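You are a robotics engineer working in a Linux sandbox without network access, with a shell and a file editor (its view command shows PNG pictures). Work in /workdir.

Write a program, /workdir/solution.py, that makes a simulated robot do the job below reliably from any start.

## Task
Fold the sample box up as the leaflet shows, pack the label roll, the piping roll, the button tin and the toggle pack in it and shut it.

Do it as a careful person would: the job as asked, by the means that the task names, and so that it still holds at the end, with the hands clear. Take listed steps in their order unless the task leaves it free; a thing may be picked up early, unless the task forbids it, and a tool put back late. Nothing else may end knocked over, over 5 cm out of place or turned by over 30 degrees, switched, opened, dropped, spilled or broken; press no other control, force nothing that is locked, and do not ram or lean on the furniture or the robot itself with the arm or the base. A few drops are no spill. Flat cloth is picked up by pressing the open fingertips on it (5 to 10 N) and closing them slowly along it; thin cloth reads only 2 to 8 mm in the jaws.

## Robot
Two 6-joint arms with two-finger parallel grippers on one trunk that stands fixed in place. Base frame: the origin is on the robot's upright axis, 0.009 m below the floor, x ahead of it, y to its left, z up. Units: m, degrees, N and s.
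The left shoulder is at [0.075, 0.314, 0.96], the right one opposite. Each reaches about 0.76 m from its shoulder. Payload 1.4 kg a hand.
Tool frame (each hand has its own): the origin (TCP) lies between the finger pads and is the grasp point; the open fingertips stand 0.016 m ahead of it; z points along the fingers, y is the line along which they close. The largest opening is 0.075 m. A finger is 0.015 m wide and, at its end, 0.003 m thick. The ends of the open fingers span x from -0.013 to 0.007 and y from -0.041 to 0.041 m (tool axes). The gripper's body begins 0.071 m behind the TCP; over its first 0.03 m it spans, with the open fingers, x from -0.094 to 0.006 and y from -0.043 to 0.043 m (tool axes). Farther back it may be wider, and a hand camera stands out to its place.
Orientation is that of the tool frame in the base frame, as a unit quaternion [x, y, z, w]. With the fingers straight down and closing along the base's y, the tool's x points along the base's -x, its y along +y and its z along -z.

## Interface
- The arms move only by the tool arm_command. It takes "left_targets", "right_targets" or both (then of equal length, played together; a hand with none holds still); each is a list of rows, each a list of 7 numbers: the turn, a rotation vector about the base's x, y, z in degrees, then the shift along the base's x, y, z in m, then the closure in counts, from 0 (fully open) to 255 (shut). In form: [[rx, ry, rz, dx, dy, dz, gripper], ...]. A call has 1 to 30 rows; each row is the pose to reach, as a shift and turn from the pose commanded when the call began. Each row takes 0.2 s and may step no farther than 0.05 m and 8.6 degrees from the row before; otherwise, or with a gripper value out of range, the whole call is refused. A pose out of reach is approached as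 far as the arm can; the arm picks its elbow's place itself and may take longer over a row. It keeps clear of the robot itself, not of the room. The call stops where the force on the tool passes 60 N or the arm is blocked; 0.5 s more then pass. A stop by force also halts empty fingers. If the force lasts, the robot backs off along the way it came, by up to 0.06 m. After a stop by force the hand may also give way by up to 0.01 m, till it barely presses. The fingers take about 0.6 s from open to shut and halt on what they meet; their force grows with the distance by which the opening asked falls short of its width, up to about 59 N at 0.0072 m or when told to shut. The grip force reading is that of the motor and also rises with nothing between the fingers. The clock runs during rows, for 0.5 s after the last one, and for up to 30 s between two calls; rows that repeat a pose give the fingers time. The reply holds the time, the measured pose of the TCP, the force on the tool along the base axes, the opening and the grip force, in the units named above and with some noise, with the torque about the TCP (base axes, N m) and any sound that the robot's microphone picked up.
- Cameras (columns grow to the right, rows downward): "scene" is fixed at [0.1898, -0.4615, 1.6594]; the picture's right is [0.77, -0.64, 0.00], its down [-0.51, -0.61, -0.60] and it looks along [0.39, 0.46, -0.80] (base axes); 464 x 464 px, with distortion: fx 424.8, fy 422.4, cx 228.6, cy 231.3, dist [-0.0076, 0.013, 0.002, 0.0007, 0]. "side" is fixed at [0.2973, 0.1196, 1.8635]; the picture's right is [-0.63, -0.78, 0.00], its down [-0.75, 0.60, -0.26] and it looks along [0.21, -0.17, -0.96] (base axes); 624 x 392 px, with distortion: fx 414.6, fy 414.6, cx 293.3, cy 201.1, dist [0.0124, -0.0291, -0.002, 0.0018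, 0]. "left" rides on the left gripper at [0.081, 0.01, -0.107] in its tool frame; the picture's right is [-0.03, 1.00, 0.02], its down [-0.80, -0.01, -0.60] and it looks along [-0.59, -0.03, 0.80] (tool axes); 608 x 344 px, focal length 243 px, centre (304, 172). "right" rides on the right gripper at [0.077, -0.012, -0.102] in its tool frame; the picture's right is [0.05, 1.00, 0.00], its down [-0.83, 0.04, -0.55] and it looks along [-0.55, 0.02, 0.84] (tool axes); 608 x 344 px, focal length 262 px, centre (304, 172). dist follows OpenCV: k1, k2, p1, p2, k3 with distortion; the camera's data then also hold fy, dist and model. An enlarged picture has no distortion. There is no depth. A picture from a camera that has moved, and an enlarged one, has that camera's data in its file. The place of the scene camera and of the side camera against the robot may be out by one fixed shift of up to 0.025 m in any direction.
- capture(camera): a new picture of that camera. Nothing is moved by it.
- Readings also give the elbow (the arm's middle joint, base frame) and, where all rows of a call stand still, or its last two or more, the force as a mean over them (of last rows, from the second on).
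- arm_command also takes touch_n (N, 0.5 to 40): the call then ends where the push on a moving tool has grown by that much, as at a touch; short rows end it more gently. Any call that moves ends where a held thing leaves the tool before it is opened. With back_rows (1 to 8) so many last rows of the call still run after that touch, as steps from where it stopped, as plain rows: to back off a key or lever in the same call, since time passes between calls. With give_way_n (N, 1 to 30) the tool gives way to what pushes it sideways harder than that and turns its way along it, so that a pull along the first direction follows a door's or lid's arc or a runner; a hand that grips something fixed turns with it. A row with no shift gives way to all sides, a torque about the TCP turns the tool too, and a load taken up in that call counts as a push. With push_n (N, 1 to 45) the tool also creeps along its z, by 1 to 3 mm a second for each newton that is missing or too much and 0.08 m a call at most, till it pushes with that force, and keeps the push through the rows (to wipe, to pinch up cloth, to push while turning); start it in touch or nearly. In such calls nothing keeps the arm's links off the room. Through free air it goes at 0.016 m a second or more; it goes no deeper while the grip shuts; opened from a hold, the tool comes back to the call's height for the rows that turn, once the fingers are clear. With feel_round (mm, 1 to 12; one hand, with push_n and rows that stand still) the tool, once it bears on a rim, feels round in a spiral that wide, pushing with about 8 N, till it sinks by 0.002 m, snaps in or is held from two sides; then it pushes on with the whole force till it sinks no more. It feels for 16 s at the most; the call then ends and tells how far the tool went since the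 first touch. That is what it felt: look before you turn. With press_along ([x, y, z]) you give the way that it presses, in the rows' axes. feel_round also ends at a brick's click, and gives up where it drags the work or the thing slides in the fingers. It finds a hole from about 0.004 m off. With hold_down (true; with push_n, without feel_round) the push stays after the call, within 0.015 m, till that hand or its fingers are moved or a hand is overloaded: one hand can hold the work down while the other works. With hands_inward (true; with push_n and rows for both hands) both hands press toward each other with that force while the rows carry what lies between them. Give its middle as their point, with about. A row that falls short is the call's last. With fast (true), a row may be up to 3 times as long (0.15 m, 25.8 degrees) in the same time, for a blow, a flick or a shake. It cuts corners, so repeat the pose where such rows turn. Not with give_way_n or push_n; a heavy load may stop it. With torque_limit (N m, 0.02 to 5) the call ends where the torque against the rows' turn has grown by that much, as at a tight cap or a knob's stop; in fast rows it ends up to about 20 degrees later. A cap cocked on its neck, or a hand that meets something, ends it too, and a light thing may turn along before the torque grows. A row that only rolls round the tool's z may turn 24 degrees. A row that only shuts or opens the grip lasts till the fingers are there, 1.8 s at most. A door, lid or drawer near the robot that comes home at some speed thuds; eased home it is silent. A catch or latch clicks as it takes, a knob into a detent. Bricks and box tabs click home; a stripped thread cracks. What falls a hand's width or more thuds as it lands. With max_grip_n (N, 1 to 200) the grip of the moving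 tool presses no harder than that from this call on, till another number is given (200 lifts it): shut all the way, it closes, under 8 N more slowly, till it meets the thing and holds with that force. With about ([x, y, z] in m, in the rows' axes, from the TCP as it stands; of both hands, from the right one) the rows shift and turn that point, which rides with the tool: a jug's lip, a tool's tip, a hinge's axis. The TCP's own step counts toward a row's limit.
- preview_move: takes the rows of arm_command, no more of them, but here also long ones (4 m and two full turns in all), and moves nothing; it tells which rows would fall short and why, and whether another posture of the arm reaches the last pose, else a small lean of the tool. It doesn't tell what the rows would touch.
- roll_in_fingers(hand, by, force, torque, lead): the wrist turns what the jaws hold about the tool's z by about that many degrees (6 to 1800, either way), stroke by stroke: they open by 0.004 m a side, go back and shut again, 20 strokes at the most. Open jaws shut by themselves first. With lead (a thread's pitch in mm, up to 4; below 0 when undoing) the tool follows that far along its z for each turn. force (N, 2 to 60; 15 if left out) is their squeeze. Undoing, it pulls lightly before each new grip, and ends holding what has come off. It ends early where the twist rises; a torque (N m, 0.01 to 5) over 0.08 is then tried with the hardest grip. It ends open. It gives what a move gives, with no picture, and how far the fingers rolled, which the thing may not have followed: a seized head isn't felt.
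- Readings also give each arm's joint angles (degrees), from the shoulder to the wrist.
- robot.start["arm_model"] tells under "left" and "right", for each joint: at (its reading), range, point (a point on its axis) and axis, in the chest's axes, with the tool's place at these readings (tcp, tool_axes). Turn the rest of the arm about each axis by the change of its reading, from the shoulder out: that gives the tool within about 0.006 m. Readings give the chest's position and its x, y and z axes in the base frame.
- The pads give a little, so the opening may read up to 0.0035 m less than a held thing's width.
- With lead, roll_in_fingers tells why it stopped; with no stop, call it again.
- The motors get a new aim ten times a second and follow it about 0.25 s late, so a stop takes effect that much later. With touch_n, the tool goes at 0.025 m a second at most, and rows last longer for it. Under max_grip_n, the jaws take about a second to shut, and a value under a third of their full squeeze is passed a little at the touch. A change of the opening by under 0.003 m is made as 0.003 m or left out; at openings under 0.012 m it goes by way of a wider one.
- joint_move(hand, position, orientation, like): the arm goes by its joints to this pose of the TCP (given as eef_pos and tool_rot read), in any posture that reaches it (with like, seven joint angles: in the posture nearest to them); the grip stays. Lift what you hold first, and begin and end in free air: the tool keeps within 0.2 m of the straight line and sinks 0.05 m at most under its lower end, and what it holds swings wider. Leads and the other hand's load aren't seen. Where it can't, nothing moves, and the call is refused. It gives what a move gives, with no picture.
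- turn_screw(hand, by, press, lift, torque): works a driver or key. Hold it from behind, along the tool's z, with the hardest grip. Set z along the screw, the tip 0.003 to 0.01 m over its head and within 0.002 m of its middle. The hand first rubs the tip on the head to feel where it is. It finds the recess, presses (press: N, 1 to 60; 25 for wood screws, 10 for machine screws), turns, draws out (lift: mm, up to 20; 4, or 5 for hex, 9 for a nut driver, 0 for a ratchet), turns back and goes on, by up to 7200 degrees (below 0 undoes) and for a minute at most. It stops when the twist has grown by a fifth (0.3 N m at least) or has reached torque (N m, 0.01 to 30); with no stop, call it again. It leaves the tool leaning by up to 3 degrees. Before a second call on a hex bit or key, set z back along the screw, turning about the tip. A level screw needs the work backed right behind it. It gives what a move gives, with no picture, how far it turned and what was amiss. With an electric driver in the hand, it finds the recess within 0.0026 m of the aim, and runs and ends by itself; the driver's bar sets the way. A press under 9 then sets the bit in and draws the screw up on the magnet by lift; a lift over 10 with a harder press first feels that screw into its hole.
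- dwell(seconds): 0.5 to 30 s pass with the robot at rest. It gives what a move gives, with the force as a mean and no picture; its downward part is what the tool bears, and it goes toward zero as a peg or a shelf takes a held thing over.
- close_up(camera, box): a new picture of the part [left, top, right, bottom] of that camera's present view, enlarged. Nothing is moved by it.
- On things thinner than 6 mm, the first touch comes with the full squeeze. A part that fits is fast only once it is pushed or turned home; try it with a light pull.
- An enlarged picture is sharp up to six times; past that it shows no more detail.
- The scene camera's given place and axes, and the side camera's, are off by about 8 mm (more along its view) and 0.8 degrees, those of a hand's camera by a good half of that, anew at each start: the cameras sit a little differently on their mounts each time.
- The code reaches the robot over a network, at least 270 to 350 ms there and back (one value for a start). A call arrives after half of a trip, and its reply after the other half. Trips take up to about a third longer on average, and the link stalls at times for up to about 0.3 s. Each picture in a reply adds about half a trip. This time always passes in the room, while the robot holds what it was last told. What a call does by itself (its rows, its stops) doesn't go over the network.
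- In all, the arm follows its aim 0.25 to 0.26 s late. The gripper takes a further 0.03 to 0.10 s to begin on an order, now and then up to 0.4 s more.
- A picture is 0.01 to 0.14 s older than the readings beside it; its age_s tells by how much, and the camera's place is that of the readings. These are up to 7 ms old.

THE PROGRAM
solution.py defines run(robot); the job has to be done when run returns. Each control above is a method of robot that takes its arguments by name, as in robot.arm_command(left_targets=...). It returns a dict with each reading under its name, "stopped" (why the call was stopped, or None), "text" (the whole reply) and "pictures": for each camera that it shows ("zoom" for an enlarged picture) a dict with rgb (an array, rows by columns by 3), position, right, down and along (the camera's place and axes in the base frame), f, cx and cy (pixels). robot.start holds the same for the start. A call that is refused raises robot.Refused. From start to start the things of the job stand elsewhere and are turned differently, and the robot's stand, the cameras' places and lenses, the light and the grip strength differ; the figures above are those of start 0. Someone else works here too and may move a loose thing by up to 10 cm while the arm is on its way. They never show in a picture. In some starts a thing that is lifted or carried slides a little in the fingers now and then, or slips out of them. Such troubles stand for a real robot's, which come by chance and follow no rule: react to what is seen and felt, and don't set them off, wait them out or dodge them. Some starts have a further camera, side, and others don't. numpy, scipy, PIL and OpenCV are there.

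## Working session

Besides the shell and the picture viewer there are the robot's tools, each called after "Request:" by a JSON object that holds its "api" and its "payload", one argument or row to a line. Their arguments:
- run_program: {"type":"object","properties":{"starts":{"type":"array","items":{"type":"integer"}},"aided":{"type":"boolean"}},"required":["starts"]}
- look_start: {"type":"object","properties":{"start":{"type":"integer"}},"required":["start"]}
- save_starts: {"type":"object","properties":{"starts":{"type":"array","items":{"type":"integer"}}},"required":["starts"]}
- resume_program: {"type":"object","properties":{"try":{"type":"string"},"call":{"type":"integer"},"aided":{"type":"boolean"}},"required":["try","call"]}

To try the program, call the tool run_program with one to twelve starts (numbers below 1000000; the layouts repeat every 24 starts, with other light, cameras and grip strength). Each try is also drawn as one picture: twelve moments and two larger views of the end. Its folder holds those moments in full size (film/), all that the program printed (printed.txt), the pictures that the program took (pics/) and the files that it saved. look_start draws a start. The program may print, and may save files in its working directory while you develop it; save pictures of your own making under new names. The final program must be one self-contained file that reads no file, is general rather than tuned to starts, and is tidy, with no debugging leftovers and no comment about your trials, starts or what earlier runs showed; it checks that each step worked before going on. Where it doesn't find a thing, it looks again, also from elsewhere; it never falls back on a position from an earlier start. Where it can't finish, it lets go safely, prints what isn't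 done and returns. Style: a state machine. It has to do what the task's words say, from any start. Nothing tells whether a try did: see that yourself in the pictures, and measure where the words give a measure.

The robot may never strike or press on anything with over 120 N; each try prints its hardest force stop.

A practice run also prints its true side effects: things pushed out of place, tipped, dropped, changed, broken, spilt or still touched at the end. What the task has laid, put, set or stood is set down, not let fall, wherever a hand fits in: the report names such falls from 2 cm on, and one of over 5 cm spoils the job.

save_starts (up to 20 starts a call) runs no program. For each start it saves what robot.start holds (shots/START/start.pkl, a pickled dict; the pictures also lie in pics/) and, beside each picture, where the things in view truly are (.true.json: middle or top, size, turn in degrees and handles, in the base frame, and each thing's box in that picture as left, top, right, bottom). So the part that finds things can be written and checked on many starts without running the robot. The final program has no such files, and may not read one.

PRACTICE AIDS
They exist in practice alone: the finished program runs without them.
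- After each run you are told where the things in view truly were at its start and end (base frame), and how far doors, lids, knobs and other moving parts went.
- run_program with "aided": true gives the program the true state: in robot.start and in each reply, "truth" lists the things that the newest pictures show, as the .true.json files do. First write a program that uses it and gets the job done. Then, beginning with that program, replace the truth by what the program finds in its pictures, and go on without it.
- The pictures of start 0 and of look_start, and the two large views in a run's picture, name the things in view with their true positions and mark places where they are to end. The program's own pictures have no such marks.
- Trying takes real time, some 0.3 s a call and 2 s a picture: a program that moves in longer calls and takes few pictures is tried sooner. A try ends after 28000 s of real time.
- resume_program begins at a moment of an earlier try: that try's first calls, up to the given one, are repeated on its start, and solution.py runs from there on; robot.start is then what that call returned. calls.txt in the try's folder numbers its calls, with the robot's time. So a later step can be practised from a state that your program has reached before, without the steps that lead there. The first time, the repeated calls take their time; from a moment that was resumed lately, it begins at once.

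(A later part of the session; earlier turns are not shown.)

```bash
cd /workdir && ls && cat solution.py
```

```text
dev
last
mont.py
pics
runs
shots
solution.py
start0
v
import sys;sys.path.insert(0,'/workdir/dev')
from ops import *
def run(robot):
    sys.stdout=open('log.txt','w',1)
    s=Op.load(robot,'021_start2/state61');s.sync();h='right';s.park('left')
    s.pinch(h,(86.45,0),(1,0),47.45,ori(h,20));s.cap(h,'l1');s.dump()
```

```bash
cd /workdir && wc dev/*.py && cat dev/kin.py dev/bot.py dev/cal.py
```

```text
   89   353  5689 dev/bot.py
   95   367  6242 dev/cal.py
   15    49   742 dev/dry.py
   99   226  5980 dev/flat.py
   58   132  2765 dev/kin.py
  198   627 15360 dev/ops.py
   21    53  1085 dev/top.py
  575  1807 37863 total
import numpy as np
from scipy.spatial.transform import Rotation as Ro
A=lambda *v: np.array(v,float)
def unit(v): v=np.asarray(v,float); return v/np.linalg.norm(v)
def rot(ax,deg): return Ro.from_rotvec(unit(ax)*np.radians(deg)).as_matrix()
def rz(d): return rot([0,0,1],d)
def rv(R): return Ro.from_matrix(R).as_rotvec(degrees=True)
def pose(p,R=np.eye(3)):
    T=np.eye(4);T[:3,:3]=R;T[:3,3]=p;return T
def fk_model(m,q):
    T=np.eye(4)
    for j in range(7):
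        if j==2: continue
        R=rot(m['axis'][j],q[j]-m['at'][j]);p=np.array(m['point'][j]);T=T@pose(p-R@p,R)
    T=T@pose(m['tcp'],np.array(m['tool_axes']).T);T[2,3]+=.96
    return T
L1,L2,L3,L4,OFF=.264,np.hypot(.245,.06),.0739,.1662,.0445
BEND=np.degrees(np.arctan2(.06,.245))
LIM=A([-148,173],[-88,118],[2,175],[-88,88],[2,178],[-118,118])
def ik(hand,T,full=False):
    s=1 if hand=='left' else -1
    x,z=T[:3,0],T[:3,2]
    W=T[:3,3]-OFF*x-L4*z-A(.06,.3*s,.96)
    az=np.arctan2(W[1],W[0]);r=A(np.cos(az),np.sin(az),0);n=A(-r[1],r[0],0)
    d=unit(z-(z@n)*n);P=W-L3*d
    u,w=P@r-.02,P[2];D=np.hypot(u,w)
    c=(D*D-L1*L1-L2*L2)/(2*L1*L2)
    e=np.arccos(np.clip(c,-1,1))
    q2=np.degrees(np.arctan2(u,w)-np.arctan2(L2*np.sin(e),L1+L2*np.cos(e)))
    q3=np.degrees(e)+BEND
    q4=np.degrees(np.arctan2(d@r,d[2]))%360-q2-q3
    q5=90+s*np.degrees(np.arcsin(z@n))
    a5=np.cross(n,d)
    q6=-s*np.degrees(np.arctan2(np.cross(a5,x)@z,a5@x))
    q=A(-s*np.degrees(az),q2,q3,q4,q5,q6)
    if c>1: q[2]=-1000*(D-L1-L2)
    if full:
        B=A(.06,.3*s,.96);E=B+.02*r+L1*(np.sin(np.radians(q2))*r+np.cos(np.radians(q2))*A(0,0,1))
        return q,dict(S=B+.02*r,E=E,P=P+B,W=W+B,n=n,a5=a5,d=d,B=B)
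    return q
def margin(hand,T):
    q=ik(hand,T);m=np.minimum(q-LIM[:,0],LIM[:,1]-q);m[2]=min(q[2]-25,m[2]);return m.min()
def _ry(a): c,s=np.cos(a),np.sin(a);return np.array([[c,0,s],[0,1,0],[-s,0,c]])
def _rz(a): c,s=np.cos(a),np.sin(a);return np.array([[c,-s,0],[s,c,0],[0,0,1]])
def _rx(a): c,s=np.cos(a),np.sin(a);return np.array([[1,0,0],[0,c,-s],[0,s,c]])
def fk(hand,q,full=False):
    s=1 if hand=='left' else -1;q=np.radians(q)
    B=A(.06,.3*s,.96);R1=_rz(-s*q[0]);S=B+.02*R1[:,0]
    E=S+L1*(R1@_ry(q[1]))[:,2];P=E+L2*(R1@_ry(q[1]+q[2]-np.radians(BEND)))[:,2]
    R4=R1@_ry(q[1]+q[2]+q[3]);W=P+L3*R4[:,2]
    R=R4@_rx(-s*(q[4]-np.pi/2))@_rz(-s*q[5])
    T=pose(W+L4*R[:,2]+OFF*R[:,0],R)
    if full: return T,np.array([B,S,E,P,W,W]),np.array([[0,0,-s],R1[:,1],R1[:,1],R1[:,1],-s*R4[:,0],-s*R[:,2]])
    return T
def gravity(hand,q):
    T,p,a=fk(hand,q,True);g=A(0,0,-9.81)
    m=[(1,1.4,(p[1]+p[2])/2),(2,1.0,(p[2]+p[3])/2),(3,.45,p[4]),(4,.4,p[4]),(5,.6,p[4]+.075*T[:3,2]+.003*T[:3,0])]
    return np.array([sum(np.cross(c-p[j],w*g)@a[j] for k,w,c in m if k>=j) for j in range(6)])
import pickle,time
from kin import *
from PIL import Image
np.set_printoptions(precision=1,suppress=True,linewidth=200)
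HANDS=('left','right')
DOWN=np.diag([-1.,1,-1])
def proj(p,X):
    d=np.asarray(X)-p['position']; z=d@p['along']
    return np.stack([p['cx']+p['f']*(d@p['right'])/z,p['cy']+p.get('fy',p['f'])*(d@p['down'])/z],-1),z
def read_pose(r,h): return pose(r[h+'_eef_pos'],Ro.from_quat(r[h+'_tool_rot']).as_matrix())
def blend(a,b,t):
    return pose(a[:3,3]*(1-t)+b[:3,3]*t,Ro.from_rotvec(rv(b[:3,:3]@a[:3,:3].T)*t,degrees=True).as_matrix()@a[:3,:3])
class Bot:
    def __init__(s,robot):
        s.robot=robot;s.r=robot.start;s.n=0
        s.cmd={h:read_pose(s.r,h) for h in HANDS};s.grip={h:0 for h in HANDS}
        s.cams=dict(s.r['pictures']);s.truth={};s.note(s.r)
    def note(s,r):
        s.seen={t['name'].replace('sample box ',''):t for t in r.get('truth',[])}
        if 'lid' in s.seen and 'back wall' not in s.seen and 'sample box' in s.truth:
            d=np.array(s.seen['lid']['pivot'])-s.seen.get('sample box',s.truth['sample box'])['centre'];s.seen['back  wall']=s.truth['back wall']={'now':np.degrees(np.arctan2(d[2],np.hypot(*d[:2])-.0717))}
        s.truth.update(s.seen)
    def call(s,f,**k):
        r=getattr(s.robot,f)(**k);s.n+=1;s.note(r)
        if 'clock' in r: s.r=r
        return r
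    def at(s,h): return read_pose(s.r,h)
    def play(s,rows,**kw):
        n=max(len(v) for v in rows.values())
        rows={h:v+[v[-1]]*(n-len(v)) for h,v in rows.items()}
        for i in range(0,n,30):
            a={h+'_targets':[[*map(float,rv(T[:3,:3]@s.cmd[h][:3,:3].T)),*map(float,T[:3,3]-s.cmd[h][:3,3]),float(g)] for T,g in v[i:i+30]] for h,v in rows.items()}
            r=s.call('arm_command',**a,**kw)
            for h,v in rows.items(): s.cmd[h],s.grip[h]=v[i:i+30][-1]
            ex=[l for l in r['text'].split('\n') if not l.startswith(('left_','right_','chest','clock','left joints','right joints','stops so far','stopped'))]
            if ex or r['stopped']: print('  #',s.n,str(r['stopped'])[:200],ex)
            if 'out of reach' in r['text']: raise SystemExit
            if r['stopped']:
                for h in HANDS: s.cmd[h]=s.at(h)
                return r
        return r
    def move(s,step=.025,turn=7,hold=0,kw={},**w):
        w={h:(v if isinstance(v,list) else [v]) for h,v in w.items()}
        m=max(len(v) for v in w.values())
        cur={h:(s.cmd[h],s.grip[h]) for h in w};rows={h:[] for h in w}
        for k in range(m):
            nx={}
            for h,v in w.items():
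                e=v[min(k,len(v)-1)];nx[h]=e if isinstance(e,tuple) else (e,cur[h][1])
            n=max(int(np.ceil(max(np.linalg.norm(nx[h][0][:3,3]-cur[h][0][:3,3])/step,np.linalg.norm(rv(nx[h][0][:3,:3]@cur[h][0][:3,:3].T))/turn,1e-6))) for h in w)
            for h in w: rows[h]+=[(blend(cur[h][0],nx[h][0],(i+1)/n),cur[h][1]+(nx[h][1]-cur[h][1])*(i+1)/n) for i in range(n)]
            cur=nx
        for h in w:
            rows[h]+=[rows[h][-1]]*hold
            mm=[margin(h,T) for T,_ in rows[h]]
            if min(mm)<0: print('  !reach',h,int(np.argmin(mm)),len(mm),ik(h,rows[h][int(np.argmin(mm))][0]))
        return s.play(rows,**kw)
    def save(s,name,p):
        p=dict(p);p['truth']=dict(s.truth);p['read']={h:s.at(h) for h in HANDS};p['cmd']=dict(s.cmd);p['r']={k:v for k,v in s.r.items() if k not in('pictures','truth')}
        pickle.dump(p,open(name+'.pkl','wb'));Image.fromarray(p['rgb']).save(name+'.png');return p
    def cap(s,cam,name=None):
        p=s.call('capture',camera=cam)['pictures'][cam];s.cams[cam]=p
        return s.save(name or '%03d_%s'%(s.n,cam),p)
    def zoom(s,cam,X,rad,name=None):
        p=s.cams[cam];u,d=proj(p,X);r=rad*p['f']/d;H,W=p['rgb'].shape[:2]
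        box=[max(0,int(u[0]-r)),max(0,int(u[1]-r)),min(W,int(u[0]+r)),min(H,int(u[1]+r))]
        return s.save(name or '%03d_z%s'%(s.n+1,cam),s.call('close_up',camera=cam,box=box)['pictures']['zoom'])
    def angles(s): return ' '.join('%s=%.0f'%(n,t['now']) for n,t in sorted(s.seen.items()) if 'now' in t and abs(t['now'])>.4)
    def show(s,tag=''):
        b=s.truth.get('sample box',{})
        print('[%d]'%s.n,tag,'|',s.angles(),'| box',b.get('centre'),b.get('yaw'),b.get('tilt'))
        for h in HANDS: print('     ',h[0],'lag',(s.at(h)[:3,3]-s.cmd[h][:3,3])*1000,rv(s.at(h)[:3,:3]@s.cmd[h][:3,:3].T),'F',s.r[h+'_contact_force'],'gap %.1f'%(1000*s.r[h+'_finger_gap']))
PARTS={'left side':(-110.2,0),'right side':(110.2,0),'front wall':(0,-95.2),'back wall':(0,95.1),'lid':(0,184.9),'lid flap':(0,270.7),'inner wall':(0,-148.3),'wall top':(0,-122),
'left front ear':(-110,-97.4),'right front ear':(110,-97.4),'left back ear':(-110,94.85),'right back ear':(110,94.85),'left lid wing':(-99.5,188.4),'right lid wing':(99.5,188.4),'sample box':(0,0)}
PIV={'left side':(-86.45,0),'right side':(86.45,0),'front wall':(0,-71.7),'back wall':(0,71.7)}
def true_box(T,flat=False):
    a=[(0,0)];b=[T['sample box']['centre'][:2]]
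    for n,t in T.items():
        if n in PIV and 'pivot' in t: a.append(PIV[n]);b.append(t['pivot'][:2])
        if flat and n in PARTS: a.append(PARTS[n]);b.append(t['centre'][:2])
    a=np.array(a)@[1,1j]/1000;b=np.array(b)@[1,1j];y0=np.radians(T['sample box']['yaw'])
    k=np.sum((b-b.mean())*np.conj(a-a.mean()))+.003*np.exp(1j*y0);k/=abs(k);c=b.mean()-k*a.mean()
    return pose([c.real,c.imag,T['sample box']['centre'][2]],rz(np.degrees(np.angle(k))))
def aim(z,x):
    z=unit(z);y=unit(np.cross(z,x));return np.c_[np.cross(y,z),y,z]
def jac(h,q,pt=np.zeros(3)):
    T,p,a=fk(h,q,True);return np.r_[np.cross(a,T[:3,3]+T[:3,:3]@pt-p).T,a.T]
def read_q(r,h):
    T=read_pose(r,h);q=ik(h,T);return q
from flat import *
inv=np.linalg.inv
def se(x): return pose(x[:3],Ro.from_rotvec(x[3:]).as_matrix())
def skew(v): return np.array([[0,-v[2],v[1]],[v[2],0,-v[0]],[-v[1],v[0],0]])
def diff(a,b): return np.r_[a[:3,3]-b[:3,3],np.radians(rv(a[:3,:3]@b[:3,:3].T))]
def plus(T,e): return pose(T[:3,3]+e[:3],Ro.from_rotvec(e[3:]).as_matrix()@T[:3,:3])
class Cal:
    """Gaussian process for true-minus-read tool pose"""
    def __init__(s,h): s.h=h;s.X=[];s.Y=[];s.N=[];s.w=None
    def feat(s,T):
        q=ik(s.h,T);_,p,a=fk(s.h,q,True);J=np.r_[np.cross(a,T[:3,3]-p).T,a.T]*np.pi/180
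        Jb=np.eye(6);Jb[:3,3:]=-skew(T[:3,3]-p[0])
        F=np.hstack([J*A(1,1,1,2,2,2),J*gravity(s.h,q)*A(0,.1,.2,1,2,0),Jb*A(.003,.003,.003,.005,.005,.005)])
        return q,J,F,T
    def k(s,a,b):
        d=a[0]-b[0];K=a[2]@b[2].T+(a[1]*(A(.15,.15,.15,.3,.3,.3)**2*np.exp(-.5*(d/30)**2)))@b[1].T
        return K
    def add(s,Tread,Ttrue,cov=None):
        f=s.feat(Tread);s.X.append(f);s.Y.append(diff(Ttrue,Tread));s.N.append(np.diag(A(.0005,.0005,.0005,.004,.004,.004)**2)+(0 if cov is None else cov))
        n=len(s.X);K=np.block([[s.k(a,b)+(s.N[i] if i==j else 0) for j,b in enumerate(s.X)] for i,a in enumerate(s.X)])
        s.w=np.linalg.solve(K,np.hstack(s.Y)).reshape(n,6)
    def err(s,T):
        if s.w is None: return np.zeros(6)
        f=s.feat(T);return sum(s.k(f,x)@w for x,w in zip(s.X,s.w))
    def true(s,T): return plus(T,s.err(T))
    def read(s,T): return plus(T,-s.err(plus(T,-s.err(T))))
TIP=A(.001,0,.016)
from collections import namedtuple
Way=namedtuple('Way','T gap F pt')
KP=A(80,80,80,10,10,10)
def cnt(gap): return 255*(1-gap/75)
class Rob(Bot):
    def __init__(s,robot):
        super().__init__(robot);s.cal={h:Cal(h) for h in HANDS};s.shift={h:np.zeros(3) for h in HANDS};s.bias={h:np.zeros(6) for h in HANDS}
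        s.mount={h:inv(s.at(h))@cam_pose(s.cams[h]) for h in HANDS if h in s.cams}
        if 'sample box' in s.truth: s.B=true_box(s.seen,True)
    def dump(s):
        pickle.dump({k:v for k,v in s.__dict__.items() if k not in('robot','r')},open('state%d.pkl'%s.n,'wb'));print('STATE',s.n)
    @classmethod
    def load(c,robot,f):
        s=c.__new__(c);s.__dict__.update(pickle.load(open('/workdir/runs/'+f+'.pkl','rb')));s.robot=robot;s.r=robot.start
        if 'clock' not in s.r: s.call('dwell',seconds=.5)
        return s
    def true(s,h): return s.cal[h].true(s.at(h))
    def tip(s,h,pt=TIP): return tf(inv(s.B)@s.true(h),pt)*1000
    def tips(s,h):
        p=s.cap(h);gap=s.r[h+'_finger_gap'];t=find_tips(p,s.mount[h],gap)
        s.shift[h]=mount_shift(p,s.mount[h],gap,t)[0];print('shift',h,s.shift[h]*1000);return p
    def look(s,h,p=None):
        p=p or s.cap(h);Tr=cam_pose(p)@inv(s.mount[h]);m=pose(s.shift[h])@s.mount[h]
        T0=s.cal[h].true(Tr)
        M,inf=fit_flat(p,inv(T0@m)@s.B,mask=finger_mask(p['rgb']),**({} if s.cal[h].w is None else dict(ranges=(20,12,8,5,3,3),prior=(.005,.02))))
        C=s.B@inv(M);T=C@inv(m)
        G=np.zeros((6,6));G[:3,:3]=G[3:,3:]=C[:3,:3];G[:3,3:]=-skew(T[:3,3]-C[:3,3])@C[:3,:3];cov=G@inf['cov']@G.T*9
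        s.cal[h].add(Tr,T,cov);print('   look',h,inf['n'],inf['N'],'innov',(T-T0)[:3,3]*1000,'sd',np.sqrt(np.diag(cov))[:3]*1000,'tip',tf(inv(s.B)@T,TIP)*1000)
    def P(s,xyz,R,pt=TIP):
        "tool pose with point pt at xyz (mm, box frame)"
        return s.B@pose(np.asarray(xyz)/1000-R@pt,R)
    def q(s,h): return ik(h,s.at(h))
    def ff(s,h,W,sg):
        q=ik(h,W.T);g=np.abs(gravity(h,q));band=A(.3,.3+.11*g[1],.62,.5+.4*g[3],.55,.5)
        return fk(h,q+sg*band+A(0,-.17,-.13,0,0,0)+np.degrees(jac(h,q,W.pt)[:3].T@W.F/KP)),cnt(W.gap)
    def W(s,xyz,R,gap=None,F=(0,0,0),pt=TIP): return Way(s.P(xyz,R,pt),gap,s.B[:3,:3]@np.asarray(F,float),pt)
    def go(s,step=.025,turn=5,hold=1,kw={},**w):
        if not hasattr(s,'des'): s.des={h:Way(s.at(h),75,np.zeros(3),TIP) for h in HANDS};s.sg={h:np.zeros(6) for h in HANDS}
        w={h:(v if isinstance(v,list) else [v]) for h,v in w.items()};path={h:[s.des[h]] for h in w}
        for k in range(max(len(v) for v in w.values())):
            cur={h:path[h][-1] for h in w};nx={}
            for h,v in w.items():
                e=v[min(k,len(v)-1)];nx[h]=Way(s.cal[h].read(e.T),cur[h].gap if e.gap is None else e.gap,e.F,e.pt)
            n=max(int(np.ceil(max(np.linalg.norm(nx[h].T[:3,3]-cur[h].T[:3,3])/step,np.linalg.norm(rv(nx[h].T[:3,:3]@cur[h].T[:3,:3].T))/turn,np.linalg.norm(nx[h].F-cur[h].F)/2.5,1e-6))) for h in w)
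            for h in w:
                a,b=cur[h],nx[h];path[h]+=[Way(blend(a.T,b.T,t),a.gap+(b.gap-a.gap)*t,a.F+(b.F-a.F)*t,b.pt) for t in np.arange(1,n+1)/n]
        rows={}
        for h,P in path.items():
            Q=np.array([ik(h,e.T) for e in P]);Q[0]=s.q(h);rows[h]=[];mm=[margin(h,e.T) for e in P]
            if min(mm)<0: print('  !reach',h,int(np.argmin(mm)),len(mm),Q[int(np.argmin(mm))]);raise SystemExit
            ref=Q[0].copy();sg=np.zeros(6)
            for i in range(1,len(P)):
                d=Q[i]-ref;mv=abs(d)>.1;sg[mv]=np.sign(d[mv]);ref[mv]=Q[i][mv];rows[h].append(s.ff(h,P[i],sg))
            s.des[h]=P[-1];s.sg[h]=sg
        out={h:[] for h in w};cur={h:(s.cmd[h],s.grip[h]) for h in w}
        for i in range(len(P)-1):
            n=max(int(np.ceil(max(np.linalg.norm((rows[h][i][0]-cur[h][0])[:3,3])/.049,np.linalg.norm(rv(rows[h][i][0][:3,:3]@cur[h][0][:3,:3].T))/7.5,1e-6))) for h in w)
            for h in w: out[h]+=[(blend(cur[h][0],rows[h][i][0],t),rows[h][i][1]) for t in np.arange(1,n+1)/n];cur[h]=rows[h][i]
        return s.play({h:v+[v[-1]]*hold for h,v in out.items()},**kw)
    def force(s,h):
        "force the tip exerts, box frame"
        q=s.q(h);g=np.abs(gravity(h,q));band=A(.3,.3+.11*g[1],.62,.5+.4*g[3],.55,.5)
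        lag=ik(h,s.cmd[h])-q-A(0,-.17,-.13,0,0,0)-s.sg[h]*band;w=1/(band*KP)
        return s.B[:3,:3].T@np.linalg.lstsq(jac(h,q,s.des[h].pt)[:3].T*w[:,None],np.radians(lag)*KP*w,rcond=None)[0]
    def rep(s,tag='',cam=None):
        if cam: s.cap(cam)
        b=s.truth.get('sample box',{})
        print('[%d]'%s.n,tag,'|',s.angles(),'| box',tf(inv(s.B),np.array(b['centre']))*1000,b.get('yaw'),b.get('tilt'),*['| %s %s F%s'%(h[0],s.tip(h,s.des[h].pt),s.force(h)) for h in HANDS])
```

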